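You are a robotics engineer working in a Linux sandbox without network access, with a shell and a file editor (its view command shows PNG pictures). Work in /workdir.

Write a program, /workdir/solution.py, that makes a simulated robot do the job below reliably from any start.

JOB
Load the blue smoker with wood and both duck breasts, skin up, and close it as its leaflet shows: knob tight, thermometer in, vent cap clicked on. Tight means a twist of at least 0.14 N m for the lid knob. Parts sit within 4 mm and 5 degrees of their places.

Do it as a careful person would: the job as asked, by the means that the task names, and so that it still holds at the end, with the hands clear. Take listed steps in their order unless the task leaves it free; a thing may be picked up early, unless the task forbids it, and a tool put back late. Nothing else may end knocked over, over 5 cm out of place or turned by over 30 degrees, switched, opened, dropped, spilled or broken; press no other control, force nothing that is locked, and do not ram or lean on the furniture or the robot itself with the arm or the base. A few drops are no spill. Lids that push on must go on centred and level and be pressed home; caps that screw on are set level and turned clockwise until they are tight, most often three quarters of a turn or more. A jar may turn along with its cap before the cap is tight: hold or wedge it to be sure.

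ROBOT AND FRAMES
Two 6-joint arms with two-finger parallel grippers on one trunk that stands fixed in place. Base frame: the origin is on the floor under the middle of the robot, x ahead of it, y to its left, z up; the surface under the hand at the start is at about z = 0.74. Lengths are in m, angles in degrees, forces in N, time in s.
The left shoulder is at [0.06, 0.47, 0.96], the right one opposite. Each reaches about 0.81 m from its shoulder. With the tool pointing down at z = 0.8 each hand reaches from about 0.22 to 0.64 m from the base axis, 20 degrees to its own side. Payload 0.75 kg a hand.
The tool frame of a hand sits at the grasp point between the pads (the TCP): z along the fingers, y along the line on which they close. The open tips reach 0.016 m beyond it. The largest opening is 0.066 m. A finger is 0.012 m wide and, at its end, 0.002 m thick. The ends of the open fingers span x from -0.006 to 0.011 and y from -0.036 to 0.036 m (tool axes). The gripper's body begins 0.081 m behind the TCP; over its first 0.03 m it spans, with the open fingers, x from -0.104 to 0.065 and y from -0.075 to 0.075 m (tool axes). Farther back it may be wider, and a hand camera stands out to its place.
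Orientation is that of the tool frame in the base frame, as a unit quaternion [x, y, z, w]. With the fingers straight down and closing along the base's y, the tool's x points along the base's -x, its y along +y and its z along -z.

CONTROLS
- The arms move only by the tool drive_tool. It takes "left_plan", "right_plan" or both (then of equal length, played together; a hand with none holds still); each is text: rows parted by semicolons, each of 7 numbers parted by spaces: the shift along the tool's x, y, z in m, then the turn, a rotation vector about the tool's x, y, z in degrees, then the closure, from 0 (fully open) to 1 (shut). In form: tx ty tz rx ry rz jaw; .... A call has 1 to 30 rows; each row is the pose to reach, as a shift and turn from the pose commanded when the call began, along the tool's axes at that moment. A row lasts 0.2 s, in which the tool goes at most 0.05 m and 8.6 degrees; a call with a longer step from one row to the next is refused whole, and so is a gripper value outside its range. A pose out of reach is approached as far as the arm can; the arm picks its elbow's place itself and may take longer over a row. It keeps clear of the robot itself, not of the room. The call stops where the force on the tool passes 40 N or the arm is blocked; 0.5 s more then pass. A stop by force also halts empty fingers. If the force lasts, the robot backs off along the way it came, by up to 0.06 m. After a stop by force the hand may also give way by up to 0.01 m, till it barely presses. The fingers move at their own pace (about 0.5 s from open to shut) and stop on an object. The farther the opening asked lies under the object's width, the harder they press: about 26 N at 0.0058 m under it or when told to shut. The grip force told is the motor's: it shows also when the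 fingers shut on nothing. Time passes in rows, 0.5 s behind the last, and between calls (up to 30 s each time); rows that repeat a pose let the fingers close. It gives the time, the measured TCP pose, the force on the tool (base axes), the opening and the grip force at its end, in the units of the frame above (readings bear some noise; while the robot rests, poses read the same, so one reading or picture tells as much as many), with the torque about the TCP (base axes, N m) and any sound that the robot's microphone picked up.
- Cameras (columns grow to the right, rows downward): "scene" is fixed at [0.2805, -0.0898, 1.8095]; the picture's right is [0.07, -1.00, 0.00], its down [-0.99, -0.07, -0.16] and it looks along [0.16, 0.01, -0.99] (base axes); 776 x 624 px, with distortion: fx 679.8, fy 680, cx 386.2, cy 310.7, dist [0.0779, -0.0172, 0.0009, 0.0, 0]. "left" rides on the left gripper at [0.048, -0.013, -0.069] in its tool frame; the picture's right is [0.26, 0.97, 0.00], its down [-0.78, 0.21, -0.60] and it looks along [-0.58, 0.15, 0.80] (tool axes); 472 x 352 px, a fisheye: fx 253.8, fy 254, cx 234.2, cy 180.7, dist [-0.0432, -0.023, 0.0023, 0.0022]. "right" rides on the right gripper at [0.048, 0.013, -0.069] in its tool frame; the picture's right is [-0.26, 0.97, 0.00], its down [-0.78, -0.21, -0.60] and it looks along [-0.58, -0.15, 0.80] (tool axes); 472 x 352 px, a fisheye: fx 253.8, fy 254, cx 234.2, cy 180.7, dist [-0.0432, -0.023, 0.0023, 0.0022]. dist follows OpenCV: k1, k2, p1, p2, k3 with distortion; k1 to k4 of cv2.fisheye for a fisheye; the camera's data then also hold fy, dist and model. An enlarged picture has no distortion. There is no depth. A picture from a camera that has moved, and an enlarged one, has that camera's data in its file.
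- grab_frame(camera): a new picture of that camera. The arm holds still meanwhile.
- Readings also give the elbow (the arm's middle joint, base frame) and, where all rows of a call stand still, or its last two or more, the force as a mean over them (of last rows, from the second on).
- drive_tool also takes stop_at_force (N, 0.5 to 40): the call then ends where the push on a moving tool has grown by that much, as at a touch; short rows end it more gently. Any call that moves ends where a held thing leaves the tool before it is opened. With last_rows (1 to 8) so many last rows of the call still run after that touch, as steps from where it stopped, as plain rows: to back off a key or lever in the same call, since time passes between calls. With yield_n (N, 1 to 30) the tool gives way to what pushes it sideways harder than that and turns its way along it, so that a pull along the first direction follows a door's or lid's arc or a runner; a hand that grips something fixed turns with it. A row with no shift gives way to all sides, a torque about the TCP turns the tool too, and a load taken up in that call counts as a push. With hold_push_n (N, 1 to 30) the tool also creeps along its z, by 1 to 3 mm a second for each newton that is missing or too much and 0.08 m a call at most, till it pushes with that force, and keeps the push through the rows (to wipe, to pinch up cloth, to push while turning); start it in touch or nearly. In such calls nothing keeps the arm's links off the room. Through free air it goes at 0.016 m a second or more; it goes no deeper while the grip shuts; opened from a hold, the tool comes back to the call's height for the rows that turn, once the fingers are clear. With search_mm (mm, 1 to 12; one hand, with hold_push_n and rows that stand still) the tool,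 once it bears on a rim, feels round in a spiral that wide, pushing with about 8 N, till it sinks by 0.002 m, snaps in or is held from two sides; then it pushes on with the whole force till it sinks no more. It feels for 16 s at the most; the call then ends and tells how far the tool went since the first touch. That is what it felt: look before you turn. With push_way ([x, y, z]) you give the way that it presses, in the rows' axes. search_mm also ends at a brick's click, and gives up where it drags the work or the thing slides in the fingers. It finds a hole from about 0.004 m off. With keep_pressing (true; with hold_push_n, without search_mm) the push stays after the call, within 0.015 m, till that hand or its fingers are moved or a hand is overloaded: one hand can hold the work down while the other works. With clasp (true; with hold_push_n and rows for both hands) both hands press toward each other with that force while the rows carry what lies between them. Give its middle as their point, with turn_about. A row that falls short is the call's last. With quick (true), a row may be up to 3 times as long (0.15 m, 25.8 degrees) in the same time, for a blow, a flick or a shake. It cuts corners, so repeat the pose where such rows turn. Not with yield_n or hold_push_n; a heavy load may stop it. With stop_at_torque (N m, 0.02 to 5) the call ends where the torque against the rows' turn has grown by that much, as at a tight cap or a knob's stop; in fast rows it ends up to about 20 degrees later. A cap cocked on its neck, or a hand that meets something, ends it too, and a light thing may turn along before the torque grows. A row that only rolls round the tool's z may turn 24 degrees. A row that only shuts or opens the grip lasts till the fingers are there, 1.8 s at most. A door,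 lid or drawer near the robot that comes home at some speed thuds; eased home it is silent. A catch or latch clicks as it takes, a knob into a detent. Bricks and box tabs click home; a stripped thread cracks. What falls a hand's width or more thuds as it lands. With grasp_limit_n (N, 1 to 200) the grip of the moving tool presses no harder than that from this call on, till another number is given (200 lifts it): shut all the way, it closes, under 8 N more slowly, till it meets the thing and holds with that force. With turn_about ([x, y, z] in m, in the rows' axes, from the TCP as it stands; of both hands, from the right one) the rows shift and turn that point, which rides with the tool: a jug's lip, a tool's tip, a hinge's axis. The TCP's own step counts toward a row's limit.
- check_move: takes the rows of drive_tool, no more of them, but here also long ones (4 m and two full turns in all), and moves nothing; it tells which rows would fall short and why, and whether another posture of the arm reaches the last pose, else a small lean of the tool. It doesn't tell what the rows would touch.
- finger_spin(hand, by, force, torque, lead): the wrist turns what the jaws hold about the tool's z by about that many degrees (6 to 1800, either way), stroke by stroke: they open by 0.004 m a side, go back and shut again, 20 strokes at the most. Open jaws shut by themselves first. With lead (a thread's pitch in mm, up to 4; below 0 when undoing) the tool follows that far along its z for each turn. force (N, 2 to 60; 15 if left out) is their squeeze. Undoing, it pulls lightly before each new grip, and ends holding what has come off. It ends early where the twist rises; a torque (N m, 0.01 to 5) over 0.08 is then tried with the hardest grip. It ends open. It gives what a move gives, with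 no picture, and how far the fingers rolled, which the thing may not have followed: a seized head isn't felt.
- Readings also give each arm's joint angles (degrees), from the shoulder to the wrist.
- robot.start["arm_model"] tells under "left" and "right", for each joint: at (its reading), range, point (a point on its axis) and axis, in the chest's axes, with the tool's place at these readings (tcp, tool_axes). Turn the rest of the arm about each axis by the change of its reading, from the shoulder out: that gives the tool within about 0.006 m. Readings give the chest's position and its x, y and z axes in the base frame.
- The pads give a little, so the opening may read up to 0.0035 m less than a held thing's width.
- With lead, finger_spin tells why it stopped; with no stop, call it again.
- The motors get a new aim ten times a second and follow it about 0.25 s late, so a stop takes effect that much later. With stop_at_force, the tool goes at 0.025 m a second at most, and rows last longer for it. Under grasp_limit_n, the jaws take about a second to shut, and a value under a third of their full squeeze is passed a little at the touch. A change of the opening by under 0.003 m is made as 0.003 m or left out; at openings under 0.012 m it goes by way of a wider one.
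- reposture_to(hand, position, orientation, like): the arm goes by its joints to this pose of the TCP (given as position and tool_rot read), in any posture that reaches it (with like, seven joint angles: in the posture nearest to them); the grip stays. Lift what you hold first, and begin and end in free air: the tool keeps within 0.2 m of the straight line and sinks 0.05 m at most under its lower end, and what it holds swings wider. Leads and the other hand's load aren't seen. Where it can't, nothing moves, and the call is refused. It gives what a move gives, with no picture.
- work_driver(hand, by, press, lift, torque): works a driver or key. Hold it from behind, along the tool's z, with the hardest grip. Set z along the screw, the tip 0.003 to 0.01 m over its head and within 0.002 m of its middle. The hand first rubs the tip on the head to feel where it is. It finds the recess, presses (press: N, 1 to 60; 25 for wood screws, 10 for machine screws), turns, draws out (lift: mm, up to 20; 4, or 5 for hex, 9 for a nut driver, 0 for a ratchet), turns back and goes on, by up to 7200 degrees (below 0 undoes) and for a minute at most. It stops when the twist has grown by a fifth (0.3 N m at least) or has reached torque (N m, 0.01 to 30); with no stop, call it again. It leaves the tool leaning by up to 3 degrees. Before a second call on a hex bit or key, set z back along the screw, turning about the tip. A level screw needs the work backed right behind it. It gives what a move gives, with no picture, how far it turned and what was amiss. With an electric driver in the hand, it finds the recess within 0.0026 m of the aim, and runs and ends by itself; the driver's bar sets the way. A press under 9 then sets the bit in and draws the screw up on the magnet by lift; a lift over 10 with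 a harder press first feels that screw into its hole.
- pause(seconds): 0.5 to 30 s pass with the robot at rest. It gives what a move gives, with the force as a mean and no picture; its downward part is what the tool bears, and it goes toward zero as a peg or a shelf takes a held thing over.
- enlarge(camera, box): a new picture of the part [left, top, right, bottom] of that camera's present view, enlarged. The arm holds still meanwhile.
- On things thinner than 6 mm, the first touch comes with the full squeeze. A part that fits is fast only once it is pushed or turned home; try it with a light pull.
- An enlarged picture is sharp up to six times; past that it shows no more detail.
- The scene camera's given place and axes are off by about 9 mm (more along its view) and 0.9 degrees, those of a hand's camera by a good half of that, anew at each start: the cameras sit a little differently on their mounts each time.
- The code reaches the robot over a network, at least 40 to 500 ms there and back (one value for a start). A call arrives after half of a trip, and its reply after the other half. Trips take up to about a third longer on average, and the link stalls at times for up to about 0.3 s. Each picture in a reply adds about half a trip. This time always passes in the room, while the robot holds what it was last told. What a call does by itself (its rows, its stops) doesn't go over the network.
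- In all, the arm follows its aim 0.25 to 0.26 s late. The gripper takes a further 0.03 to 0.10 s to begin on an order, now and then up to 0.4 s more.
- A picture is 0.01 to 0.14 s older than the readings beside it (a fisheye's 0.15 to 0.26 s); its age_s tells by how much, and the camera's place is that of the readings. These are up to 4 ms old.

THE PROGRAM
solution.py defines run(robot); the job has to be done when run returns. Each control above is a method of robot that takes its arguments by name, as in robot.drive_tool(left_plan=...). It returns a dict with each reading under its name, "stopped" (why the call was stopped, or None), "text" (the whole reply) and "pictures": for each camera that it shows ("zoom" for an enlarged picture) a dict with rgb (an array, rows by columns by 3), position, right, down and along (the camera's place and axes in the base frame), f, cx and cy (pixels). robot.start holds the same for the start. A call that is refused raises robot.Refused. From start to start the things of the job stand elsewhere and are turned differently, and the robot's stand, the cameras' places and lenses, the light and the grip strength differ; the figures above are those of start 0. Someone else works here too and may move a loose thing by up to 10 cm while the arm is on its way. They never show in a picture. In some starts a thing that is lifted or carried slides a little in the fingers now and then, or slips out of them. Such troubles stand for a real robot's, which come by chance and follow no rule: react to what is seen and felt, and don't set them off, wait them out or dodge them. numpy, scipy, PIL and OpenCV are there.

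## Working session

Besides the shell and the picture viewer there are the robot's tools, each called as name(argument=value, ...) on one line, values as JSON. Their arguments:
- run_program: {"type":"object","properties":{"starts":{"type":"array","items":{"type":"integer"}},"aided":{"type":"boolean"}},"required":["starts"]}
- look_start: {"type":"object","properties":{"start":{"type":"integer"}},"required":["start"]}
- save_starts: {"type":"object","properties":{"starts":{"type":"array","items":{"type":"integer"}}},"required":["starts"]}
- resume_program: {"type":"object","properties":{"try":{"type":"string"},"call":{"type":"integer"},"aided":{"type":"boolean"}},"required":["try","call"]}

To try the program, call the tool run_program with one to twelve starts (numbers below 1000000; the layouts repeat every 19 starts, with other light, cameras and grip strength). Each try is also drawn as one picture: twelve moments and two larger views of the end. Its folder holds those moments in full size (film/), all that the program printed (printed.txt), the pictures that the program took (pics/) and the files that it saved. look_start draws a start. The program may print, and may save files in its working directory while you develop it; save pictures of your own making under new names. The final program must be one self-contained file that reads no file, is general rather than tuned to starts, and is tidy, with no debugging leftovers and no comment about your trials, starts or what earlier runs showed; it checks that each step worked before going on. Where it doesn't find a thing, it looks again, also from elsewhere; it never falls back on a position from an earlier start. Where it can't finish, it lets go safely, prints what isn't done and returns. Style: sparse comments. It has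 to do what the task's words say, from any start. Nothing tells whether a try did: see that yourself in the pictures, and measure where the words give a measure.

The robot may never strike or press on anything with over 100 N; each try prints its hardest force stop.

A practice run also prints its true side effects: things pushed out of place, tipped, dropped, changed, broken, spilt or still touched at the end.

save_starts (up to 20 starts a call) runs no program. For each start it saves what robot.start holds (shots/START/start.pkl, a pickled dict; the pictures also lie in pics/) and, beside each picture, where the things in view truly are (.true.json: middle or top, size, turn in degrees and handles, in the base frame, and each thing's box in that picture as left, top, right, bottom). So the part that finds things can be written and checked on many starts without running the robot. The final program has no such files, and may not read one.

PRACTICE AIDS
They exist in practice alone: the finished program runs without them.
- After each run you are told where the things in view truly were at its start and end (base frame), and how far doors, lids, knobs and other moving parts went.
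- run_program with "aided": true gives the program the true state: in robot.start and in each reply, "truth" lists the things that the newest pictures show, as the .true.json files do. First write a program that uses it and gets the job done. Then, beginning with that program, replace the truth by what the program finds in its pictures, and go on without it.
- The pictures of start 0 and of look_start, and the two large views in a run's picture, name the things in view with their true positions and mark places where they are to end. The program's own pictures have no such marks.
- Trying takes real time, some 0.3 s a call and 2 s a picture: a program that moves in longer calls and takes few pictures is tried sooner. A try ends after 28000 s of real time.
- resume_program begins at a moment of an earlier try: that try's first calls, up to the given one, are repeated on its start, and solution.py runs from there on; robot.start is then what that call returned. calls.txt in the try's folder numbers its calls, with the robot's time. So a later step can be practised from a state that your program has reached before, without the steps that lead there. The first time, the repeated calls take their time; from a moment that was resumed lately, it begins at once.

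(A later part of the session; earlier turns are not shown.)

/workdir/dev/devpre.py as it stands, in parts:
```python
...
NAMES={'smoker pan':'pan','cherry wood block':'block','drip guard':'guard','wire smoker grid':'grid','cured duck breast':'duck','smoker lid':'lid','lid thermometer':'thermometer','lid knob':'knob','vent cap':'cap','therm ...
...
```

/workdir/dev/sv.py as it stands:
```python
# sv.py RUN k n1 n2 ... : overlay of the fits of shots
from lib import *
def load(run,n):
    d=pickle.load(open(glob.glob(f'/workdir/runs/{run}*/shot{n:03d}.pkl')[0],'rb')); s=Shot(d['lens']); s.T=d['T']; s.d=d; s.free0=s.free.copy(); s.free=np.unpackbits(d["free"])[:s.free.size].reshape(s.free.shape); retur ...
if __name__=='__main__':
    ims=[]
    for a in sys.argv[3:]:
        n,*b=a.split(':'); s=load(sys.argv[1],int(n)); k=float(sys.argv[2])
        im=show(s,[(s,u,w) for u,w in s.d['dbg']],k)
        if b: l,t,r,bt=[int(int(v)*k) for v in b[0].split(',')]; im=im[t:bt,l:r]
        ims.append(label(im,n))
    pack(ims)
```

```bash
cd /workdir; cat src/h_plan.py; sed -n 20,95p src/c_models.py; sed -n 175,206p src/c_models.py
```

```text
# ---------------------------------------------------------------- grasps and places

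class Hold:
    """The tool's pose on a thing, with the fingertips at a point."""

    def __init__(self, point, R, width, room, cost):
        self.point, self.T, self.cost = point, pose(point - R @ TIP, R), cost
        self.width, self.opening, self.release = width, min(OPEN, width + 2 * room), min(OPEN, width + 7)
        self.least = max(1.2, min(width - 4, 0.8 * width))
        self.note = round(yaw_of(R @ DOWN)), round(tilt_of(R @ DOWN)), room  # DEV


def holds(point, widths, lean, tilts=(0,), rooms=(8, 4.5), cost=0):
    """Holds for each direction of the closing line in widths that lean by up to lean and reach down to a point."""
    return [Hold(point + 4.8 * abs(ry(a)[0, 2]) * EZ, rz(yaw) @ rx(tilt) @ ry(-a) @ DOWN, width, room,
                 cost + (a / 20) ** 2 + (tilt / 4) ** 2 + (room < 7))
            for yaw, width in widths.items() for a in range(-(lean // 10) * 5, lean + 1, 5)
            for tilt in tilts for room in rooms]


def coaxial(z):
    """Holds from which the last joint alone turns a knob or dial."""
    turns = [rz(yaw) @ DOWN for yaw in range(0, 360, 15)]
    return [Hold(R @ TIP + (16 + z) * EZ, R, 36, room, room < 7) for R in turns for room in (8, 4.5)]


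def slanted(z, widths, step=10):
    """Holds through a point of a thing's axis from all sides, for when it has tipped over."""
    turns = [(rz(yaw) @ ry(a) @ DOWN, width) for yaw, width in widths.items() for a in range(-175, 180, step)]
    return [Hold(z * EZ + 3 * R[:, 2], R, width, 7, 0) for R, width in turns]


@lru_cache(None)
def behind(sort, heading):
    """Holds with both fingers just behind a thing, to push it toward a heading in its own frame."""
    (z, width, _), kind, back = PUSHES[sort], KINDS[sort], -rz(heading)[:, 0]
    rear, choices = (kind.wire[kind.wire[:, 2] > z - 4] @ back).max() + 2.5, []
    for a, b, yaw in itertools.product(range(-15, 41 if sort == "grid" else 31, 5), range(-20, 21, 5), (90, 270)):
        R = rz(heading + 90) @ rx(a) @ ry(b) @ rz(yaw) @ DOWN
        hand = apply(pose(z * EZ - R @ TIP, R), hand_body(width).wire)
        overhang = -(hand[hand[:, 2] < kind.high[2] + 3] @ back).min()
        if overhang < 40:
            choices.append(Hold((rear + overhang) * back + z * EZ, R, width, 0, (tilt_of(R @ DOWN) / 20) ** 2))
    return choices


def all_round(width, step=15):
    return dict.fromkeys(range(0, 360, step), width)


SIDEWAYS = 0, -3, 3, -6, 6
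BLOCK_WIDTHS, DUCK_WIDTHS = {-3: 26.5, 87: 30.3, 177: 26.5, 267: 30.3}, {0: 50, 180: 50}
HOLDS = {
    "block": holds((0, 0, 3.5), BLOCK_WIDTHS, 30) + holds((0, 0, 7.5), BLOCK_WIDTHS, 30, cost=3),
    "duck": holds((0, 0, 4), DUCK_WIDTHS, 40, SIDEWAYS) + holds((0, 0, 7), DUCK_WIDTHS, 40, (0, -6, 6), cost=7)
    + holds((0, 0, 10.2), DUCK_WIDTHS, 40, cost=14) + holds((0, 0, 12), DUCK_WIDTHS, 40, cost=20),
    "guard": holds((0, 0, 28.5), {90: 12, 270: 12}, 45, SIDEWAYS, (10,)),
    "grid": holds((0, 0, 10), {0: 3, 180: 3}, 45, SIDEWAYS, (10,)),
    "lid": holds((0, 0, 42), all_round(6), 35, rooms=(10,)),
    "knob": coaxial(13) + holds((0, 0, 13), all_round(36, 30), 25, cost=4),
    "cap": holds((0, 0, 5), all_round(24), 0) + holds((0, 0, 5), all_round(24, 30), 25, cost=4),
    "thermometer": holds((0, 0, 41), all_round(36), 0) + holds((0, 0, 41), all_round(36, 30), 25, cost=4),
    "stand": holds((0, 0, 18), {0: 44, 180: 44}, 40),
}
SLANTED = {"block": slanted(8.5, BLOCK_WIDTHS), "cap": slanted(8.5, all_round(24, 45)),
           "knob": slanted(19, all_round(36, 45)), "thermometer": slanted(44.5, all_round(36, 45)),
           "duck": slanted(12, DUCK_WIDTHS, 5)}
KNOB_RIM, DIAL_RIM = coaxial(13), coaxial(41)
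CAP_TOP = holds((0, 0, 17), all_round(0), 0, rooms=(17,))
LONG_WALLS = [hold for x in (-66.5, 66.5) for hold in holds((x, 0, 49.5), {90: 3, 270: 3}, 45, SIDEWAYS, (8,))]
SHORT_WALLS = {z: [hold for y in (-101.5, 101.5) for hold in holds((0, y, z), {0: 3, 180: 3}, 30, SIDEWAYS, (7,))]
               for z in (42, 52)}
BAR_ENDS = [hold for y in (-43, 43) for hold in holds((0, y, 28.5), {90: 12, 270: 12}, 45, SIDEWAYS, (10,))]
# The height and opening of the fingers and the headings for pushing a thing.
PUSHES = {"stand": (22, 40, (90, 270)), "grid": (18, 24, (90, 270)), "duck": (12, 16, range(0, 360, 90)),
          "block": (7, 12, range(0, 360, 90)), "knob": (16, 14, range(0, 360, 45))}


def strain(arm, T):
    """What a tool pose costs for being near the end of the arm's reach."""
    q = ik(arm.side, T) if T[2, 2] < -0.33 else None
    if q is None or q[1] > 69 or q[2] < 41 or q[4] < 14 or q[4] > 115 or abs(q[5]) > 162:
        return np.inf
    return (np.maximum(0, [(q[1] - 64) / 3, (65 - q[2]) / 12, (30 - q[4]) / 10, (abs(q[5]) - 140) / 15]) ** 2).sum()


def crowding(T, width, kind, place, layout, least=2):
    """What a tool pose costs for being near the thing it takes and those around."""
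    hand = hand_body(round(width))
    if hand.lowest(T) < TABLE + 2 or HOUSING.lowest(T) < TABLE + 8:
        return np.inf
    gap = clearance(hand, T, layout, 8)
    if gap < least or hand.gap(T, kind, place, 2) < 1:
        return np.inf
    return (8 - gap) ** 2 / 10 + (14 - hand.gap(T, PLATFORM, np.eye(4), 14)) ** 2 / 25  # the arm shuns its own base


def plan_move(arms, sort, start, goals, before, after, limit=40.0, least=2):
    """The cheapest (cost, arm, hold, goal) that takes a thing from start to one of the goals, or None."""
    kind, options, best, picks = KINDS[sort], [], None, {}
    tipped = start is not None and is_tipped(start)

    def effort(arm, T):
        return strain(arm, T) + arm.blame + tipped * ((tilt_of(T @ pose(R=DOWN)) / 30) ** 2 + (20 * T[2, 1]) ** 2)

    for arm, hold in itertools.product(arms, SLANTED.get(sort, []) if tipped else HOLDS[sort]):
        cost = hold.cost + (effort(arm, start @ hold.T) if start is not None else 0)
        if cost < limit:
            options += [(cost + effort(arm, goal @ hold.T), arm, hold, goal) for goal in goals
                        if abs((goal @ hold.T)[2, 1]) < 0.2]
    for cost, arm, hold, goal in sorted(options, key=lambda option: option[0]):
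        if cost >= limit:
            break
        if start is not None:
            if hold not in picks:
                picks[hold] = crowding(start @ hold.T, hold.opening, kind, start, before, least)
            cost += picks[hold]
        if cost < limit:
            cost += crowding(goal @ hold.T, hold.release, kind, goal, after)
        if cost < limit - 0.2 and (start is None or arm.path(*(raised(T @ hold.T, 70) for T in (start, goal)), 60)):
            best, limit = (cost, arm, hold, goal), cost - 0.3
    return best


def plan_touch(arms, thing, choices, layout):
    """The best (arm, hold) for working on a thing where it is."""
    def cost(option):
        arm, hold = option
        T = thing.place() @ hold.T
        return hold.cost + strain(arm, T) + (8 - clearance(hand_body(round(hold.opening)), T, layout, 8)) ** 2 / 10

    best = min(itertools.product(arms, choices), key=cost)
    if cost(best) == np.inf:
        raise Trouble(f"no hand reaches the {thing.sort}")
    return best


def plan_drag(arms, thing, choices, goal, layout):
    """The (arm, hold, pose) that slides a thing farthest toward a goal with the least strain, or None."""
    start, options, best, limit = thing.place(), [], None, np.inf
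    way = between(start, goal)
    for arm, hold in itertools.product(arms, choices):
        worst = 0
        for share in np.linspace(0, 1, 13):
            worst = max(worst, strain(arm, nudge(start, share * way) @ hold.T))
            if worst == np.inf:
                break
            pushing = (start[:3, :3] @ hold.point)[:2] @ way[:2] < 0
            if share * norm(way[:2]) > 15 or share == 1:
                cost = hold.cost / 2 + worst + 3 * worst ** 2 + 2 * pushing + 25 * (1 - share)
                options.append((cost, arm, hold, nudge(start, share * way)))
    for cost, arm, hold, end in sorted(options, key=lambda option: option[0]):
        for T in (start, end):
            if cost < limit:
                cost += crowding(T @ hold.T, hold.opening, thing.kind, T, layout)
        if cost < limit:
            best, limit = (arm, hold, end), cost
    return best

def ring(centre, radius, cue, weight=1.0, count=24):
    out = np.array([rz(a)[:, 0] for a in np.arange(count) * 360 / count])
    return edge_rows(centre + radius * out, np.cross(EZ, out), -out, cue, weight)


def frame(x, y, z, cue, weight):
    return [side for s in (-1, 1) for side in (line([s * x, 6 - y, z], [s * x, y - 6, z], -s * EX, cue, weight, 26),
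                                               line([6 - x, s * y, z], [x - 6, s * y, z], -s * EY, cue, weight, 16))]


class Outline:
    """The rim, and the sharp edges inside it, of a convex shape as seen from a point."""

    def __init__(self, corners, tone, count, weight=1.0, creases=0.0):
        hull = ConvexHull(corners)
        self.corners, self.tone, self.count, self.weight, self.creases = corners, tone, count, weight, creases
        self.middle, self.planes = hull.points[hull.vertices].mean(0), hull.equations
        self.ends, self.faces, cosine = creases_of(hull)
        self.sharp = cosine < 0.5

    def edges(self, eye):
        front = self.planes[:, :3] @ eye + self.planes[:, 3] > 0
        one, other = front[self.faces[0]], front[self.faces[1]]
        rim = one != other
        use = rim | (one & other & self.sharp & (self.creases > 0))
        a, b, rim = self.ends[0][use], self.ends[1][use], rim[use]
        if not len(a):
            return np.zeros((0, 13))
        length = norm(unit(a - eye) - unit(b - eye), axis=1)
        total = np.cumsum(length)
        at = (np.arange(self.count) + 0.5) / self.count * total[-1]
        k = np.searchsorted(total, at)
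        points = b[k] + (a[k] - b[k]) * ((total[k] - at) / length[k])[:, None]
        rows = edge_rows(points, unit(b[k] - a[k]), unit(self.middle - points), ANY, self.weight)
        rows[rim[k], 9:12] = np.nan
        rows[~rim[k], 12] *= self.creases
        return rows


def lathe(profile, y=0):
    return np.array([rz(a) @ [r, 0, z] + y * EY for a in range(0, 360, 9) for r, z in profile])


def stack(levels, corner=0.0):
    """Corners of rounded rectangles given as half length, half width and height."""
    return np.array([np.r_[np.sign(rz(a)[:2, 0]) * [x - corner, y - corner], z] + corner * rz(a)[:, 0]
                     for a in np.add.outer([0, 90, 180, 270], [1, 45, 89]).ravel() for x, y, z in levels])


def breast(profile, power=2.7):
    t = np.radians(np.arange(0, 360, 7.5))
    x, y = (np.sign(v) * abs(v) ** (2 / power) for v in (np.cos(t), np.sin(t)))
    return np.vstack([np.c_[x * a, y * b, np.full(len(t), z)] for a, b, z in profile])


class Kind(Body):
    def __init__(self, size, tone, solids, outlines, marks=(), least=0.55):
        super().__init__(solids)
        self.size, self.tone, self.outlines = np.array(size, float), tone, outlines
        self.marks = np.vstack([np.zeros((0, 13)), *marks])
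        self.least = least  # the share of its edges that a true match shows


def grid_wires():
    thin, thick = (lathe([(r, -1), (r, 1)])[::3] for r in (0.8, 1.35))
    wires = [Outline((thin * [1, 1, 56])[:, [2, 0, 1]] + [0, 12.03 * k, 2.6], SHINY, 8, 0.3) for k in range(-7, 8) if k]
    for half, far, order in ((54, 96.7, [2, 0, 1]), (88, 61.7, [0, 2, 1])):
        wires += [Outline((thick * [1, 1, half])[:, order] + np.array([s * far, 1.6, 0])[order], SHINY, 36)
                  for s in (-1, 1)]
    return wires


PAN_WALLS = [part for s in (-1, 1) for part in (box((s * 65, s * 68), (-103, 103), (0, 62)),
                                                box((-68, 68), (s * 100, s * 103), (0, 62)),
                                                box((s * 60, s * 65), (-81, 81), (42, 46.5)))]
    rows = []
    for s in (-1, 1):
        y, out = s * (width / 2 + 0.12), s * EY
        inner, outer = np.array([-0.36, s * 0.1, -1]), np.array([0.2, s * 0.43, -1])
        rows += [line([-1, y, 16.1], [5, y, 16.1], out - EZ, DARKER, 3, 8),
                 line([-2.1, y, 16] + 3 * inner, [-2.1, y, 16] + 50 * inner, out, DARKER, count=24),
                 line([7.5, y + s * 2.15, 16] + 2 * outer, [7.5, y + s * 2.15, 16] + 30 * outer, -EX, DARKER)]
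    return np.vstack(rows)


def visible_edges(kind, T, eye, others, floor=0.0):
    """The edges of a thing at T that others, listed as (kind, pose), do not hide with their parts above a floor."""
    local = apply(inv(T), eye)
    outlines = [SKIRTED, kind.outlines[1]] if kind is KINDS["guard"] and tilt_of(T) > 25 else kind.outlines
    parts = [outline.edges(local) for outline in outlines]
    tones = np.vstack([np.tile(o.tone, (len(p), 1)) for o, p in zip(outlines, parts)] + [kind.marks[:, :3]])
    rows = np.vstack(parts + [kind.marks])
    behind, nearest = np.tile(np.array(WOOD), (len(rows), 1)), np.full(len(rows), np.inf)
    clear, sight = np.ones(len(rows), bool), apply(T, rows[:, :3]) - eye
    own = 1 - 3 / norm(sight, axis=1)
    foreign = np.minimum(own, (floor - eye[2]) / np.minimum(sight[:, 2], -1e-3))
    for other, place in [(kind, T)] + others:
        into = inv(place) @ T
        start, points = apply(into, local), apply(into, rows[:, :3])
        for solid in other.solids:
            t = solid.crossing(start, points, -0.8 if place is T else 0.3)
            clear &= t > (own if place is T else foreign)
            behind[t < nearest], nearest = other.tone, np.minimum(t, nearest)
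    contrast = tones - behind
    rim = np.isnan(rows[:, 9])
    rows[rim, 9:12] = (unit(contrast) * (norm(contrast, axis=1, keepdims=True) > 0.2))[rim]
    return rows[clear]
```

```bash
cd /workdir; cat runs/067_start267/printed.txt | tail; grep -n -E "GRASP stand|!!!|AUDIT stand|MERIT stand|heard|stopped|FIND stand" runs/067_start267/trace.txt | cut -c1-200 | tail -70
```

```text
Setback: the stand is not where it was.
Setback: the stand is not where it was.
Setback: the stand is not where it was.
Setback: the stand is not where it was.
Setback: the stand is not where it was.
Not done: put the stand back.
4352:1121 FIND stand area [(0.39, array([222., 388.]), 0), (0.23, array([412., 344.]), 0), (0.21, array([362., 344.]), 0), (0.21, array([204., 364.]), 0)]
4367:1121 MERIT stand 0.14 0.33
4374:1125 FIND stand area []
4375:1125 FIND stand area [(0.29, array([430., -38.]), 0), (0.29, array([436.,  40.]), 0), (0.27, array([410., 390.]), 0), (0.24, array([410., 346.]), 0)]
4384:1125 MERIT stand 0 0.33
4391:1129 FIND stand area []
4392:1129 FIND stand area [(0.47, array([420., 344.]), 0), (0.44, array([390., 344.]), 0), (0.37, array([336., 342.]), 0), (0.35, array([368., 406.]), 0)]
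4401:1129 MERIT stand 0.25 0.33
4407:1133 FIND stand area []
4408:1133 FIND stand area [(0.41, array([406., 344.]), 0), (0.41, array([220., 346.]), 0), (0.38, array([376., 344.]), 0), (0.33, array([396., 406.]), 0)]
4417:1133 MERIT stand 0.24 0.33
4424:1137 FIND stand area []
4425:1137 FIND stand area [(0.43, array([412., 344.]), 0), (0.32, array([604., 406.]), 0), (0.3, array([384., 330.]), 0), (0.26, array([426., 368.]), 0)]
4434:1137 MERIT stand 0.32 0.33
4436:1138 FIND stand area [(0.4, array([ 392., -368.]), 0), (0.35, array([ 350., -402.]), 0), (0.35, array([ 396., -430.]), 0), (0.32, array([ 300., -362.]), 0)]
4449:1142 FIND stand area [(0.44, array([308.,  52.]), 0), (0.43, array([ 346., -140.]), 0), (0.4, array([ 392., -368.]), 0), (0.39, array([350.,  54.]), 0)]
4467:1146 MERIT stand 0.12 0.33
4473:1149 FIND stand area []
4474:1149 FIND stand area [(0.45, array([412., 344.]), 0), (0.31, array([374., 344.]), 0), (0.3, array([604., 404.]), 0), (0.26, array([426., 368.]), 0)]
4481:1149 MERIT stand 0.35 0.2
4490:1151 GRASP stand left (180, 20, 8) [408.3 342.3 740. ]
4504:1156 !!! the stand is not where it was 
4513:1160 FIND stand area [(0.37, array([382., 330.]), 0), (0.32, array([376., 386.]), 0), (0.31, array([414., 386.]), 0), (0.31, array([288., 384.]), 0)]
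4526:1164 FIND stand area [(0.4, array([ 198., -226.]), 0), (0.39, array([ 464., -468.]), 0), (0.37, array([382., 330.]), 0), (0.37, array([194., 342.]), 0)]
4547:1168 MERIT stand 0.1 0.33
4553:1171 FIND stand area [(0.45, array([422., 344.]), 0), (0.38, array([378., 344.]), 0), (0.36, array([368., 406.]), 0), (0.35, array([284., 342.]), 0)]
4562:1171 FIND stand area [(0.45, array([422., 344.]), 0), (0.38, array([378., 344.]), 0), (0.36, array([368., 406.]), 0), (0.35, array([284., 342.]), 0)]
4571:1171 MERIT stand 0.25 0.33
4578:1175 FIND stand area [(0.43, array([412., 344.]), 0), (0.33, array([388., 332.]), 0), (0.27, array([426., 368.]), 0), (0.25, array([394., 364.]), 0)]
4587:1175 MERIT stand 0.41 0.33
4596:1177 GRASP stand left (180, 20, 4.5) [408.8 342.3 740. ]
4610:1182 !!! the stand is not where it was 
4619:1186 FIND stand area [(0.37, array([382., 330.]), 0), (0.32, array([380., 386.]), 0), (0.31, array([418., 384.]), 0), (0.3, array([408., 340.]), 0)]
4638:1190 FIND stand area [(0.38, array([ 466., -470.]), 0), (0.37, array([382., 330.]), 0), (0.36, array([ 350., -402.]), 0), (0.36, array([ 664., -494.]), 0)]
4651:1194 MERIT stand 0.1 0.33
4657:1197 FIND stand area [(0.47, array([422., 344.]), 0), (0.44, array([388., 346.]), 0), (0.39, array([302., 342.]), 0), (0.36, array([270., 342.]), 0)]
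4666:1197 FIND stand area [(0.47, array([422., 344.]), 0), (0.44, array([388., 346.]), 0), (0.39, array([302., 342.]), 0), (0.36, array([270., 342.]), 0)]
4675:1197 MERIT stand 0.26 0.33
4682:1201 FIND stand area [(0.45, array([412., 344.]), 0), (0.31, array([374., 344.]), 0), (0.27, array([426., 368.]), 0), (0.24, array([394., 366.]), 0)]
4691:1201 MERIT stand 0.42 0.33
4700:1203 GRASP stand left (180, 20, 8) [408.5 342.4 740. ]
4714:1208 !!! the stand is not where it was 
4728:1216 FIND stand area [(0.31, array([376., 386.]), 0), (0.31, array([408., 336.]), 0), (0.3, array([418., 384.]), 0), (0.3, array([286., 386.]), 0)]
4747:1220 FIND stand area [(0.44, array([ 194., -228.]), 0), (0.38, array([ 464., -470.]), 0), (0.36, array([ 664., -492.]), 0), (0.35, array([ 350., -402.]), 0)]
4762:1224 MERIT stand 0.09 0.33
4769:1227 FIND stand area [(0.48, array([422., 344.]), 0), (0.45, array([388., 346.]), 0), (0.39, array([290., 342.]), 0), (0.37, array([336., 342.]), 0)]
4778:1227 FIND stand area [(0.48, array([422., 344.]), 0), (0.45, array([388., 346.]), 0), (0.39, array([290., 342.]), 0), (0.37, array([336., 342.]), 0)]
4787:1227 MERIT stand 0.27 0.33
4794:1231 FIND stand area [(0.42, array([412., 344.]), 0), (0.31, array([374., 346.]), 0), (0.27, array([428., 368.]), 0), (0.24, array([394., 364.]), 0)]
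4803:1231 MERIT stand 0.41 0.33
4812:1233 GRASP stand left (180, 15, 8) [408.6 342.  740. ]
4826:1238 !!! the stand is not where it was 
4835:1242 FIND stand area [(0.37, array([382., 330.]), 0), (0.32, array([374., 386.]), 0), (0.31, array([416., 384.]), 0), (0.3, array([408., 336.]), 0)]
4854:1246 FIND stand area [(0.38, array([ 466., -470.]), 0), (0.37, array([ 350., -402.]), 0), (0.37, array([382., 330.]), 0), (0.37, array([194., 342.]), 0)]
4873:1250 MERIT stand 0.13 0.33
4879:1253 FIND stand area [(0.47, array([422., 344.]), 0), (0.42, array([390., 346.]), 0), (0.37, array([288., 342.]), 0), (0.3, array([372., 402.]), 0)]
4888:1253 FIND stand area [(0.47, array([422., 344.]), 0), (0.42, array([390., 346.]), 0), (0.37, array([288., 342.]), 0), (0.31, array([258., 342.]), 0)]
4897:1253 MERIT stand 0.26 0.33
4904:1257 FIND stand area [(0.44, array([412., 346.]), 0), (0.35, array([388., 330.]), 0), (0.28, array([428., 368.]), 0), (0.26, array([390., 362.]), 0)]
4919:1257 MERIT stand 0.38 0.33
4928:1259 GRASP stand left (180, 10, 8) [410.9 342.4 740. ]
4942:1264 !!! the stand is not where it was 
4951:1268 FIND stand area [(0.37, array([382., 330.]), 0), (0.32, array([376., 384.]), 0), (0.31, array([416., 384.]), 0), (0.31, array([408., 336.]), 0)]
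4970:1272 FIND stand area [(0.38, array([ 464., -470.]), 0), (0.37, array([382., 330.]), 0), (0.36, array([ 350., -402.]), 0), (0.36, array([ 662., -494.]), 0)]
4983:1276 MERIT stand 0.1 0.33
4989:1279 FIND stand area [(0.47, array([424., 344.]), 0), (0.42, array([380., 346.]), 0), (0.38, array([288., 342.]), 0), (0.31, array([400., 324.]), 0)]
5004:1279 FIND stand area [(0.47, array([424., 344.]), 0), (0.42, array([380., 346.]), 0), (0.38, array([288., 342.]), 0), (0.31, array([400., 324.]), 0)]
5019:1279 MERIT stand 0.26 0.33
5026:1283 FIND stand area [(0.43, array([412., 344.]), 0), (0.32, array([388., 330.]), 0), (0.24, array([428., 366.]), 0), (0.24, array([390., 362.]), 0)]
5041:1283 MERIT stand 0.39 0.33
```

```bash
cd /workdir; grep -n -E "GRASP grid|!!!|LEVEL grid|REST grid|AUDIT grid|heard|stopped" runs/067_start264/trace.txt | cut -c1-200 | head -70
```

```text
44:17   AUDIT grid vs world err [ 8.6 -3.3  0. ] yaw 0.2 tilt est 0.0 true 0 
1341:443 GRASP grid right (0, 15, 10) [ 612.4 -256.4  740.3]
1378:457   AUDIT grid vs world err [-3.6 -5.1  0.4] yaw -0.7 tilt est 0.0 true 0 
1394:464   AUDIT grid vs pan err [-0.1 -1.2  1.2] yaw 1.0 tilt est 0.4 true 0 true rel [-2.  1. 77.] yaw 179.0
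1398:465   AUDIT grid vs pan err [-0.1 -1.5  1.2] yaw 1.0 tilt est 0.4 true 0 true rel [-2.  1. 77.] yaw 179.0
1404:467   AUDIT grid vs pan err [-0.8 -1.9  1.4] yaw 1.0 tilt est 0.1 true 0 true rel [-2.  1. 65.] yaw 179.0
1408:468   AUDIT grid vs pan err [-0.8 -1.9  1.4] yaw 1.0 tilt est 0.1 true 0 true rel [-2.  1. 65.] yaw 179.0
1423:473 REST grid 0.9280998330575585
1429:474 LEVEL grid 0.9 [-0.1 -0.1] 0.1
1430:474   AUDIT grid vs pan err [-0.7 -1.9  0.4] yaw 0.2 tilt est 0.1 true 14 true rel [-3.   2.1 47. ] yaw -180.0
1445:479   AUDIT grid vs pan err [ 0.5 -7.  -5.8] yaw 2.0 tilt est 12.3 true 14 true rel [-3.   1.1 67. ] yaw -180.0
1449:480   AUDIT grid vs pan err [ 0.4 -7.3 -5.6] yaw 2.0 tilt est 12.3 true 14 true rel [-3.   1.1 67. ] yaw -180.0
1462:484   AUDIT grid vs pan err [ -0.2 -10.2   0.4] yaw 0.4 tilt est 6.5 true 7 true rel [-8.  -0.9 71. ] yaw 178.0
1466:485   AUDIT grid vs pan err [ -0.2 -10.2   0.4] yaw 0.4 tilt est 6.5 true 7 true rel [-8.  -0.9 71. ] yaw 178.0
1479:489   AUDIT grid vs pan err [-0.4 -9.9  1.2] yaw 0.7 tilt est 2.0 true 2 true rel [-8.  -0.9 65. ] yaw 179.0
1483:490   AUDIT grid vs pan err [-0.4 -9.9  1.2] yaw 0.7 tilt est 2.0 true 2 true rel [-8.  -0.9 65. ] yaw 179.0
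1498:495 REST grid 2.910742952864666
1504:496 LEVEL grid 2.9 [0.9 0.9] 1.2
1505:496   AUDIT grid vs pan err [-0.2 -9.3  1.8] yaw -1.0 tilt est 1.2 true 15 true rel [-11.    1.2  49. ] yaw -180.0
1518:500   AUDIT grid vs pan err [ -0.7 -10.5  -0.9] yaw -0.1 tilt est 13.1 true 13 true rel [-9.   1.2 65. ] yaw -179.0
1522:501   AUDIT grid vs pan err [ -0.8 -10.6  -0.9] yaw 0.9 tilt est 13.1 true 13 true rel [-9.   1.2 65. ] yaw -180.0
1535:505   AUDIT grid vs pan err [  0.1 -10.9   1.1] yaw 0.6 tilt est 3.7 true 4 true rel [-11.    0.2  65. ] yaw -180.0
1539:506   AUDIT grid vs pan err [  0.1 -10.9   1.1] yaw 0.6 tilt est 3.7 true 4 true rel [-11.    0.2  65. ] yaw -180.0
1552:510   AUDIT grid vs pan err [ -0.2 -10.9   2.1] yaw 0.4 tilt est 1.1 true 1 true rel [-11.    0.2  64. ] yaw -180.0
1556:511   AUDIT grid vs pan err [ -0.2 -10.9   1.1] yaw 0.4 tilt est 1.1 true 1 true rel [-11.    0.2  65. ] yaw -180.0
1562:513 REST grid 13.375411208681044
1577:518   AUDIT grid vs pan err [-0.4 -8.7  1.6] yaw 0.8 tilt est 2.2 true 3 true rel [-11.    1.2  65. ] yaw 179.0
1581:519   AUDIT grid vs pan err [-2.8 -8.1  1.3] yaw 0.9 tilt est 1.7 true 3 true rel [-11.    1.2  65. ] yaw 179.0
1594:523   AUDIT grid vs pan err [-2.6 -7.6  0.8] yaw 0.2 tilt est 1.2 true 2 true rel [-7.9  3.1 66. ] yaw -180.0
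1598:524   AUDIT grid vs pan err [-2.7 -6.6  0.8] yaw 0.2 tilt est 1.2 true 2 true rel [-6.9  3.1 66. ] yaw -180.0
1613:529 REST grid 2.2486564167629695
1619:530 LEVEL grid 2.2 [0.4 0.7] 0.8
1620:530   AUDIT grid vs pan err [-2.2 -8.5  1.4] yaw 1.0 tilt est 0.8 true 14 true rel [-8.   2.1 48. ] yaw -180.0
1631:533   AUDIT grid vs pan err [-2.3 -7.  -1.2] yaw 0.7 tilt est 13.7 true 14 true rel [-9.   2.2 66. ] yaw 178.0
1635:534   AUDIT grid vs pan err [-2.5 -7.  -1.2] yaw 0.8 tilt est 13.7 true 14 true rel [-9.   2.2 66. ] yaw 178.0
1648:538   AUDIT grid vs pan err [-2.3 -7.9  0.2] yaw 0.4 tilt est 4.0 true 4 true rel [-6.   2.1 66. ] yaw -180.0
1652:539   AUDIT grid vs pan err [-2.9 -7.5  0.2] yaw 0.7 tilt est 3.8 true 4 true rel [-6.   2.1 66. ] yaw -180.0
1662:543   AUDIT grid vs pan err [-3.1 -7.1  0.9] yaw 0.5 tilt est 2.1 true 2 true rel [-5.9  3.1 66. ] yaw -180.0
1666:544   AUDIT grid vs pan err [-3.2 -7.   0.9] yaw 0.6 tilt est 2.0 true 2 true rel [-5.9  3.1 66. ] yaw -180.0
1672:546 REST grid 16.212227933805252
1673:546 !!! the grid does not go into its seat 
1687:555 play right 14 dev [-0.3 -3.5 -0.7 -1.9  1.1  3.7] F [ 0.7 -3.7  8.5] w 5.7 {} stopped in row 14 (right hand): the force on the tool passed its limit at 40 N (the readings are from after the s
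1728:562   AUDIT grid vs world err [-3.7 -1.2  2.8] yaw 0.8 tilt est 16.0 true 16 
1736:562 GRASP grid right (-180, 15, 10) [ 309.5 -242.6  791.4]
1769:575   AUDIT grid vs world err [ 8.5 -1.1 -2.4] yaw 0.9 tilt est 16.2 true 16 
1787:583   AUDIT grid vs world err [-3.6 -4.3  1.3] yaw -0.4 tilt est 0.4 true 1 
1812:592   AUDIT grid vs world err [-3.5 -3.   0.5] yaw -0.6 tilt est 0.0 true 0 
1941:607 GRASP grid right (1, 20, 10) [ 615.5 -255.   740.5]
1976:620   AUDIT grid vs world err [-3.8 -3.1  0.5] yaw -0.7 tilt est 0.0 true 0 
1985:625 play right 30 dev [-24.7   7.7 -10.5  13.5 -21.3  85.2] F [11.1  4.   1.2] w 0.0 {} stopped in row 1 (right hand): the held thing left the tool; the commanded pose is now the measured one
1986:625 !!! the right arm stopped: stopped in row 1 (right hand): the held thing left the tool; the commanded pose is now the measured one 
2000:632   AUDIT grid vs world err [-2.9 -5.  -0. ] yaw -0.2 tilt est 0.0 true 0 
2018:633 GRASP grid right (-180, 15, 10) [ 616.1 -258.   740. ]
2061:649   AUDIT grid vs world err [-3.2 -4.5  0.2] yaw -0.1 tilt est 0.0 true 0 
2078:656   AUDIT grid vs pan err [-0.8  0.2  1.1] yaw 1.2 tilt est 0.2 true 0 true rel [-2.  2. 73.] yaw 179.0
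2082:657   AUDIT grid vs pan err [-1.3 -0.1  0.8] yaw 0.7 tilt est 0.3 true 0 true rel [-2.  2. 73.] yaw 179.0
2094:662   AUDIT grid vs pan err [-1.2  0.2  1.4] yaw 0.2 tilt est 0.6 true 1 true rel [ 1.  1. 64.] yaw -180.0
2098:663   AUDIT grid vs pan err [-1.1  0.1  1.4] yaw 0.1 tilt est 0.6 true 1 true rel [ 1.  1. 64.] yaw -180.0
2108:667   AUDIT grid vs pan err [-1.2  0.6  1.6] yaw 0.1 tilt est 0.4 true 0 true rel [ 1.  1. 64.] yaw -180.0
2112:668   AUDIT grid vs pan err [-1.2  0.6  0.6] yaw 0.0 tilt est 0.4 true 0 true rel [ 1.  1. 65.] yaw -180.0
2127:673 REST grid 0.5260831289426733
2130:674 LEVEL grid 0.5 [ 0.1 -0.1] 0.1
2131:674   AUDIT grid vs pan err [-1.6 -0.1  1. ] yaw 0.4 tilt est 0.1 true 0 true rel [-1.  2. 46.] yaw -180.0
2141:678   AUDIT grid vs pan err [-0.6 -0.6  0.6] yaw 0.4 tilt est 0.1 true 0 true rel [-1.  2. 46.] yaw -180.0
2164:682   AUDIT grid vs pan err [-0.9 -0.1  0.6] yaw 0.1 tilt est 0.1 true 0 true rel [-1.  2. 46.] yaw -180.0
2638:840 press right 6 {'search_mm': 4} at [ 296.9 -100.3  867.7] F [-2.3 -3.6 -1.4] stopped in row 12 (right hand): it sank and bears again, or is held from two sides; the commanded pose is now the m
2718:881 play right 29 dev [  -0.     1.1    0.5   -0.1   -0.1 -195.4] F [4.7 8.6 2.7] w 34.3 {'stop_at_torque': 0.1} stopped in row 10 (right hand): the torque grew by the amount asked; the commanded
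2874:940 press right 23 {} at [ 227.7 -103.1  868.5] F [ 0.8 -2.1 29.3] heard: snap
2984:977 press right 6 {'search_mm': 4} at [ 380.8 -102.9  866.1] F [ -9.4 -10.3  -2.7] stopped in row 12 (right hand): it sank and bears again, or is held from two sides; the commanded pose is now th
```

```bash
cd /workdir; grep -n -E "GRASP|!!!|AUDIT stand|MERIT|heard|stopped|FIND stand|STATE" runs/067_start267/trace.txt | awk -F: '$1<4400' | cut -c1-220 | tail -50; grep -n "stand" runs/067_start267/trace.txt | head -12 | cut -c1-200; ls runs/067_start267 | grep -v shot | head -40 | tr '\n' ' '
```

```text
3581:904 STATE [('knob', 'lid', 0, 44)]
3582:904 GRASP knob right (90, 0, 8) [ 260.  -336.7  739.8]
3699:941 STATE [('cap', 'lid', -70.1, 41.5)]
3700:941 GRASP knob right (15, 0, 8) [299.2 -51.7 837.2]
3767:980 play right 29 dev [   0.1    1.2    0.4   -0.3   -0.2 -190.1] F [0.2 1.6 0.4] w 34.1 {'stop_at_torque': 0.1} stopped in row 10 (right hand): the torque grew by the amount asked; the commanded pose is now the mea
3792:989 STATE [('cap', 'lid', -70.1, 41.5)]
3793:989 GRASP cap right (0, 0, 8) [ 345.6 -388.8  779.6]
3892:1022 STATE [('thermometer', 'lid', 83.3, 14)]
3893:1022 GRASP cap right (0, 0, 17) [228.5 -51.  837.2]
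3922:1034 press right 16 {} at [231.4 -52.5 869.6] F [ 0.3 -1.6 21.4] heard: snap
3938:1039 STATE [('thermometer', 'lid', 83.3, 14)]
3939:1039 GRASP thermometer right (15, 0, 8) [ 345.7 -349.   745.7]
4049:1074 FIND stand area [(0.4, array([ 392., -368.]), 0), (0.35, array([ 350., -402.]), 0), (0.35, array([ 396., -430.]), 0), (0.32, array([ 300., -362.]), 0)]
4062:1078 FIND stand area [(0.44, array([308.,  52.]), 0), (0.43, array([ 346., -140.]), 0), (0.4, array([ 392., -368.]), 0), (0.39, array([350.,  54.]), 0)]
4080:1082 MERIT stand 0.12 0.33
4085:1085 FIND stand area [(0.43, array([ 364., -386.]), 0), (0.43, array([ 386., -368.]), 0), (0.39, array([ 346., -326.]), 0), (0.36, array([ 368., -430.]), 0)]
4094:1085 FIND stand area [(0.43, array([ 364., -386.]), 0), (0.43, array([ 386., -368.]), 0), (0.39, array([ 346., -328.]), 0), (0.38, array([ 464., -470.]), 0)]
4103:1085 MERIT stand 0 0.33
4109:1089 FIND stand area [(0.41, array([ 370., -366.]), 0), (0.38, array([ 354., -430.]), 0), (0.35, array([ 208., -390.]), 0), (0.34, array([ 368., -406.]), 0)]
4117:1089 FIND stand area [(0.41, array([ 370., -366.]), 0), (0.38, array([ 354., -430.]), 0), (0.36, array([ 448., -472.]), 0), (0.35, array([ 208., -400.]), 0)]
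4125:1089 MERIT stand 0.18 0.33
4134:1093 FIND stand area [(0.33, array([ 348., -404.]), 0), (0.3, array([ 302., -370.]), 0), (0.3, array([ 364., -368.]), 0), (0.29, array([ 346., -314.]), 0)]
4143:1093 FIND stand area [(0.33, array([ 348., -404.]), 0), (0.31, array([ 204., -560.]), 0), (0.3, array([ 302., -370.]), 0), (0.3, array([ 364., -366.]), 0)]
4158:1093 MERIT stand 0 0.33
4165:1097 FIND stand area [(0.36, array([ 208., -372.]), 0), (0.35, array([ 208., -344.]), 0), (0.34, array([ 384., -348.]), 0), (0.33, array([ 212., -404.]), 0)]
4174:1097 FIND stand area [(0.37, array([ 208., -412.]), 0), (0.36, array([ 208., -372.]), 0), (0.35, array([ 208., -336.]), 0), (0.34, array([ 208., -516.]), 0)]
4183:1097 MERIT stand 0 0.33
4189:1101 FIND stand area [(0.33, array([ 384., -426.]), 0), (0.32, array([ 382., -388.]), 0), (0.3, array([ 436., -472.]), 0), (0.29, array([ 372., -450.]), 0)]
4198:1101 FIND stand area [(0.39, array([ 658., -498.]), 0), (0.39, array([ 466., -470.]), 0), (0.33, array([ 384., -426.]), 0), (0.32, array([ 676., -528.]), 0)]
4207:1101 MERIT stand 0.08 0.33
4213:1105 FIND stand area [(0.36, array([ 326., -348.]), 0), (0.33, array([ 392., -380.]), 0), (0.3, array([ 350., -408.]), 0), (0.3, array([ 326., -384.]), 0)]
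4222:1105 FIND stand area [(0.39, array([428., -20.]), 0), (0.37, array([430., -84.]), 0), (0.36, array([ 326., -348.]), 0), (0.35, array([430., -48.]), 0)]
4233:1105 MERIT stand 0.09 0.33
4242:1109 FIND stand area [(0.33, array([ 348., -414.]), 0), (0.32, array([ 362., -348.]), 0), (0.32, array([ 386., -360.]), 0), (0.31, array([ 364., -378.]), 0)]
4251:1109 FIND stand area [(0.47, array([328.,  40.]), 0), (0.41, array([400.,  40.]), 0), (0.39, array([286.,  40.]), 0), (0.37, array([358.,  40.]), 0)]
4278:1109 MERIT stand 0.12 0.33
4287:1113 FIND stand area [(0.35, array([ 206., -366.]), 0), (0.31, array([ 210., -396.]), 0), (0.31, array([ 210., -338.]), 0), (0.25, array([ 222., -426.]), 0)]
4296:1113 FIND stand area [(0.45, array([390.,  40.]), 0), (0.44, array([428.,  38.]), 0), (0.44, array([314.,  42.]), 0), (0.36, array([ 206., -396.]), 0)]
4317:1113 MERIT stand 0.13 0.33
4326:1117 FIND stand area []
4327:1117 FIND stand area [(0.32, array([318., 388.]), 0), (0.29, array([216., 386.]), 0), (0.25, array([ 432., -116.]), 0), (0.25, array([302.,  60.]), 0)]
4342:1117 MERIT stand 0.08 0.33
4351:1121 FIND stand area []
4352:1121 FIND stand area [(0.39, array([222., 388.]), 0), (0.23, array([412., 344.]), 0), (0.21, array([362., 344.]), 0), (0.21, array([204., 364.]), 0)]
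4367:1121 MERIT stand 0.14 0.33
4374:1125 FIND stand area []
4375:1125 FIND stand area [(0.29, array([430., -38.]), 0), (0.29, array([436.,  40.]), 0), (0.27, array([410., 390.]), 0), (0.24, array([410., 346.]), 0)]
4384:1125 MERIT stand 0 0.33
4391:1129 FIND stand area []
4392:1129 FIND stand area [(0.47, array([420., 344.]), 0), (0.44, array([390., 344.]), 0), (0.37, array([336., 342.]), 0), (0.35, array([368., 406.]), 0)]
27:14 FIND stand None [(0.49, array([402., -62.]), 0)]
29:15   fit stand ok 0.9 109 [-0.1  0.  -5.8  0.1 -0.1 -5. ] sd [5.  5.  4.1 0.3 0.3 5.1]
31:15 MERIT stand 0.59 0.33
222:54 GRASP stand right (0, 0, 8) [401.4 -74.8 740. ]
229:57   fit stand ok 0.86 99 [ 0.4 -0.1 -0.5 -0.2  0.1 -0. ] sd [0.7 0.8 1.5 0.4 0.4 0.4]
237:59   fit stand ok 0.76 78 [-0.1 -0.1 -0.4  0.  -0.1  0.1] sd [0.6 0.7 0.9 0.4 0.4 0.5]
244:61   fit stand ok 0.72 70 [-0.1  0.2  0.   0.1  0.   0.1] sd [0.5 0.6 0.7 0.4 0.4 0.5]
245:61   fit stand ok 0.73 71 [-0.1  0.3 -0.   0.2  0.   0.1] sd [4.5 4.5 2.1 0.6 0.6 4.1]
260:67   fit stand ok 0.72 69 [0.  0.2 0.1 0.1 0.1 0. ] sd [0.4 0.5 0.6 0.4 0.4 0.4]
261:67   AUDIT stand vs world err [ 1.8  5.4 -0.1] yaw 0.3 tilt est 0.0 true 0 
267:70   fit stand ok 0.79 70 [-0.2 -0.3  0.4  1.1 -0.2  0.2] sd [1.  1.3 1.3 2.1 1.6 1.5]
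277:74   fit stand ok 0.71 60 [ 0.  -0.1 -0.3 -0.7  0.2 -0.1] sd [0.6 0.5 0.8 0.7 0.8 0.5]
calls.txt film film.png moves.pkl pics printed.txt solution.py state054.pkl state1022.pkl state1039.pkl state1151.pkl state117.pkl state1177.pkl state1203.pkl state1233.pkl state1259.pkl state1285.pkl state182.pkl state248.pkl state372.pkl state415.pkl state448.pkl state471.pkl state494.pkl state515.pkl state538.pkl state584.pkl state625.pkl state673.pkl state736.pkl state777.pkl state822.pkl state862.pkl state904.pkl state941.pkl state989.pkl trace.txt 
```

```bash
cd /workdir/dev; cat last.py | head -30; python3 last.py 067_start267
```

```text
# last.py RUN.. : crop of the last scene picture of some tries around the pan
from sv import *
import re
ims=[]
for run in sys.argv[1:]:
    d=glob.glob(f'/workdir/runs/{run}*')[0]; n=[int(x) for x in re.findall(r'SURVEY #(\d+)',open(d+'/trace.txt').read())]
    for k in n[::-1]:
        try: s=load(run,k); break
        except IndexError: pass
    P=s.d['state']['pan'][1]; u=s.project(P[:3,3][None]+[[40,30,0]])[0]
    im=show(s,[],1.5); x,y=(u*1.5).astype(int); im=cv2.copyMakeBorder(im,200,200,200,200,0)[y+40:y+360,x+15:x+385]; ims.append(label(im,run[-3:]))
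    for t in s.d['truth']:
        so=NAMES.get(t['name'])
        if so in('duck',) or t['tilt']>3: print(run[-3:],so,np.array(t['centre'])*1000,t['yaw'],'tilt',t['tilt'],end=' | ')
    print([(n,v[1][:3,3].round().tolist(),round(tilt_of(v[1])),v[2]) for n,v in s.d['state'].items() if v[0]=='duck' or tilt_of(v[1])>3])
pack(ims)
[('duck 1', [252.0, -51.0, 790.0], 0, 'pan'), ('duck 2', [345.0, -51.0, 790.0], 0, 'pan')]
```

```bash
cd /workdir; sed -n 3939,4084p runs/067_start267/trace.txt | grep -v -E "play|  miss" | grep -E "stand|SURVEY|zoom|look|jump" | cut -c1-200 | tail -50; sed -n 4085,4104p runs/067_start267/trace.txt | cut -c1-200; tail -22 runs/067_start267/trace.txt | grep -E "look|zoom|SURVEY" | cut -c1-100
```

```text
1040 jump right [ 346.  -351.1  915. ] q [ 22.1  -2.3 121.6   0.7  61.2  98.6] miss [ 0.1 -0.  -0.1 -0.1  0.1 -0.1] 
1042 look right #377 at [ 346.1 -351.4  915.6] q [ 22.1  -2.3 121.5   0.6  61.3  98.6]
1042   fit stand ok 0.85 104 [ 0.4 -0.1  0.2 -0.1 -0.  -0.1] sd [1.3 1.4 1.4 0.4 0.4 0.4]
1044 look right #378 at [ 348.5 -351.7  858.1] q [ 21.8   4.8 126.    0.6  49.6  98.7]
1044   fit stand ok 0.82 103 [ 0.2  0.  -0.4 -0.1  0.   0. ] sd [0.8 0.9 1.2 0.4 0.4 0.4]
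1046 look right #379 at [ 345.1 -350.9  824.2] q [ 22.2   9.3 128.7   0.7  42.1  99. ]
1046   fit stand ok 0.77 95 [ 0.1  0.7 -1.  -0.1 -0.  -0.1] sd [0.7 0.7 1.  0.4 0.4 0.3]
1050 look right #380 at [ 345.9 -350.9  803.8] q [ 22.2  13.  129.    0.6  38.3  98.7]
1050   fit stand ok 0.71 83 [-0.  -0.6  0.1 -0.1  0.  -0.1] sd [0.6 0.7 0.9 0.3 0.4 0.3]
1053 look right #381 at [ 344.2 -350.8  826. ] q [ 22.3   9.5 128.4   0.5  42.8  99.1]
1053   fit stand ok 0.71 56 [-1.6  0.1  0.7  0.   0.1  0.2] sd [1.8 1.8 1.2 0.5 0.5 0.5]
1056 look right #382 at [381.2 -54.6 919.1] q [ 51.3  36.9  61.7   2.2  82.1 128.9]
1056   fit stand ok 0.8 96 [-2.5 -0.3 -0.2 -0.1  0.1 -0.2] sd [1.5 1.6 1.8 0.4 0.4 0.3]
1059 look right #383 at [383.5 -55.  907.7] q [ 50.8  37.2  63.    2.9  80.2 129.1]
1059   fit stand ok 0.81 100 [ 0.1  0.6 -0.9  0.1  0.2  0.1] sd [3.3 2.4 2.3 0.4 0.5 0.6]
1071 look right #384 at [385.9 -54.4 918.4] q [ 50.7  38.7  58.5   2.9  84.7 129.4]
1072 jump right [  20. -200. 1030.] q [ 97.4 -15.7 112.2   1.5  84.2   8.7] miss [ 0.1  0.3  0.  -0.2 -0.1 -0.1] 
1073 SURVEY #385
1073   fit stand BAD 0.53 63 [-0.2  0.2  0.1 -0.  -0.1 -0.1] sd [0.4 0.8 3.8 0.3 0.3 0.3]
1074 zoom #386
1074   fit stand BAD 0.23 25 [-0.2  0.4  0.7 -0.1 -0.  -0. ] sd [0.4 0.8 3.8 0.3 0.3 0.3]
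1074 FIND stand area [(0.4, array([ 392., -368.]), 0), (0.35, array([ 350., -402.]), 0), (0.35, array([ 396., -430.]), 0), (0.32, array([ 300., -362.]), 0)]
1075 zoom #387
1075   fit stand BAD 0.25 21 [-1.5 -0.   0.1 -0.  -0.  11. ] sd [5.  5.1 3.8 0.3 0.3 5.1]
1076 zoom #388
1076   fit stand ok 0.49 50 [-5.9  9.9 -2.  -0.  -0.  -9. ] sd [5.  5.1 3.8 0.3 0.3 5.1]
1077 zoom #389
1077   fit stand BAD 0.16 11 [-1.6  0.7 -0.1  0.  -0.  -4.5] sd [5.  5.1 3.8 0.3 0.3 5.1]
1078 zoom #390
1078   fit stand BAD 0.33 29 [-0.5 -1.4 -0.   0.  -0.   1. ] sd [5.  5.1 3.8 0.3 0.3 5.1]
1078 FIND stand area [(0.44, array([308.,  52.]), 0), (0.43, array([ 346., -140.]), 0), (0.4, array([ 392., -368.]), 0), (0.39, array([350.,  54.]), 0)]
1079 zoom #391
1079   fit stand BAD 0.14 3 [ 1.2 -4.  -0.2  0.   0.  -1.8] sd [5.  5.1 3.8 0.3 0.3 5.1]
1080 zoom #392
1081 zoom #393
1081   fit stand BAD 0.24 22 [-1.6 -0.4  0.5 -0.   0.  11. ] sd [5.  5.1 3.8 0.3 0.3 5.1]
1082 zoom #394
1082   fit stand BAD 0.34 23 [-1.1 -2.3  0.1  4.   2.7  0. ] sd [5.  5.1 5.5 7.  7.  5.1]
1082   fit stand BAD 0.34 24 [ 0.7 -2.9 -0.7  3.3 -1.1 -0.6] sd [5.  5.1 5.5 7.  7.  5.1]
1082   fit stand BAD 0.34 23 [-0.2 -2.6 -0.2  3.3  1.4 -0.2] sd [5.  5.1 5.5 7.  7.  5.1]
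1082   fit stand BAD 0.34 23 [-0.2 -2.6 -0.2  3.3  1.4 -0.2] sd [5.  5.1 5.5 7.  7.  5.1]
1082 MERIT stand 0.12 0.33
1083 jump right [ 320. -400.  980.] q [ 13.   -9.1 116.    3.   81.8  13.8] miss [ 0.3 -0.1  0.  -0.  -0.   0.2] 
1085 look right #395 at [ 319.8 -399.3  980.3] q [ 13.1  -9.1 116.    3.   81.8  14. ]
1085 FIND stand area [(0.43, array([ 364., -386.]), 0), (0.43, array([ 386., -368.]), 0), (0.39, array([ 346., -326.]), 0), (0.36, array([ 368., -430.]), 0)]
1085   fit stand ok 0.42 48 [-1.8  1.   0.4 -0.  -0.1  1.4] sd [5.  5.  1.7 0.4 0.4 5.1]
1085    as 0 [ 363.9 -386.   740. ] None True 0.42 -> [ 362. -385.  740.] 0
1085   fit stand BAD 0.39 32 [ 2.   0.2 -0.1 -0.  -0.   0.9] sd [5.  5.  1.7 0.4 0.4 5.1]
1085    as 0 [ 385.8 -368.   740. ] None True 0.0 -> [ 385.8 -368.   740. ] 0
1085   fit stand BAD 0.24 25 [-3.  -0.8  0.2  0.  -0.   0.9] sd [5.  5.  1.7 0.4 0.4 5.1]
1085    as 0 [ 345.9 -326.1  740. ] None True 0.0 -> [ 345.9 -326.1  740. ] 0
1085   fit stand BAD 0.27 29 [-0.3  0.9 -0.1 -0.   0.   1. ] sd [5.  5.  1.7 0.4 0.4 5.1]
1085    as 0 [ 367.9 -429.9  740. ] None True 0.0 -> [ 367.9 -429.9  740. ] 0
1085 FIND stand area [(0.43, array([ 364., -386.]), 0), (0.43, array([ 386., -368.]), 0), (0.39, array([ 346., -328.]), 0), (0.38, array([ 464., -470.]), 0)]
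1085   fit stand BAD 0.35 39 [-0.6  0.8  0.4  0.  -0.   0.7] sd [5.  5.  1.7 0.4 0.4 5.1]
1085    as 0 [ 364. -386.  740.] None True 0.0 -> [ 364. -386.  740.] 0
1085   fit stand BAD 0.39 32 [ 1.9  0.1 -0.1 -0.  -0.   1. ] sd [5.  5.  1.7 0.4 0.4 5.1]
1085    as 0 [ 386. -368.  740.] None True 0.0 -> [ 386. -368.  740.] 0
1085   fit stand BAD 0.23 25 [-3.  -0.2  0.2  0.  -0.   0.8] sd [5.  5.  1.7 0.4 0.4 5.1]
1085    as 0 [ 346. -328.  740.] None True 0.0 -> [ 346. -328.  740.] 0
1085   fit stand BAD 0.32 34 [-0.4  1.4  0.  -0.   0.   1.1] sd [5.1 5.  1.8 0.4 0.4 5.1]
1085    as 0 [ 464. -470.  740.] None True 0.0 -> [ 464. -470.  740.] 0
1085 MERIT stand 0 0.33
1086 jump right [  20. -200. 1030.] q [ 97.7 -15.5 112.1   1.1  84.3   9. ] miss [ 0.   0.3 -0.2 -0.2  0.2  0. ] 
1285 zoom #493
```

```bash
cd /workdir/dev; python3 sv.py 067_start267 0.9 383 386 395 2>&1 | tail -3; python3 - <<'EOF'
from sv import *
for n in (380,383,385,386,395):
    s=load('067_start267',n)
    print(n,[(t['name'],np.round(np.array(t['centre'])*1000),t['yaw'],t['tilt']) for t in s.d['truth'] if NAMES.get(t['name'])=='stand'], s.d['state'].get('stand') and s.d['state']['stand'][1][:3,3].round())
EOF
```

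```text
380 [('thermometer stand', array([ 345., -367.,  760.]), -91.0, 0)] [ 346. -366.  740.]
383 [('thermometer stand', array([ 343., -367.,  760.]), -89.0, 0)] [ 346. -366.  740.]
385 [] [408. 342. 740.]
386 [] [ 346. -366.  740.]
395 [('thermometer stand', array([ 343., -367.,  760.]), -89.0, 0)] [ 346. -366.  740.]
```

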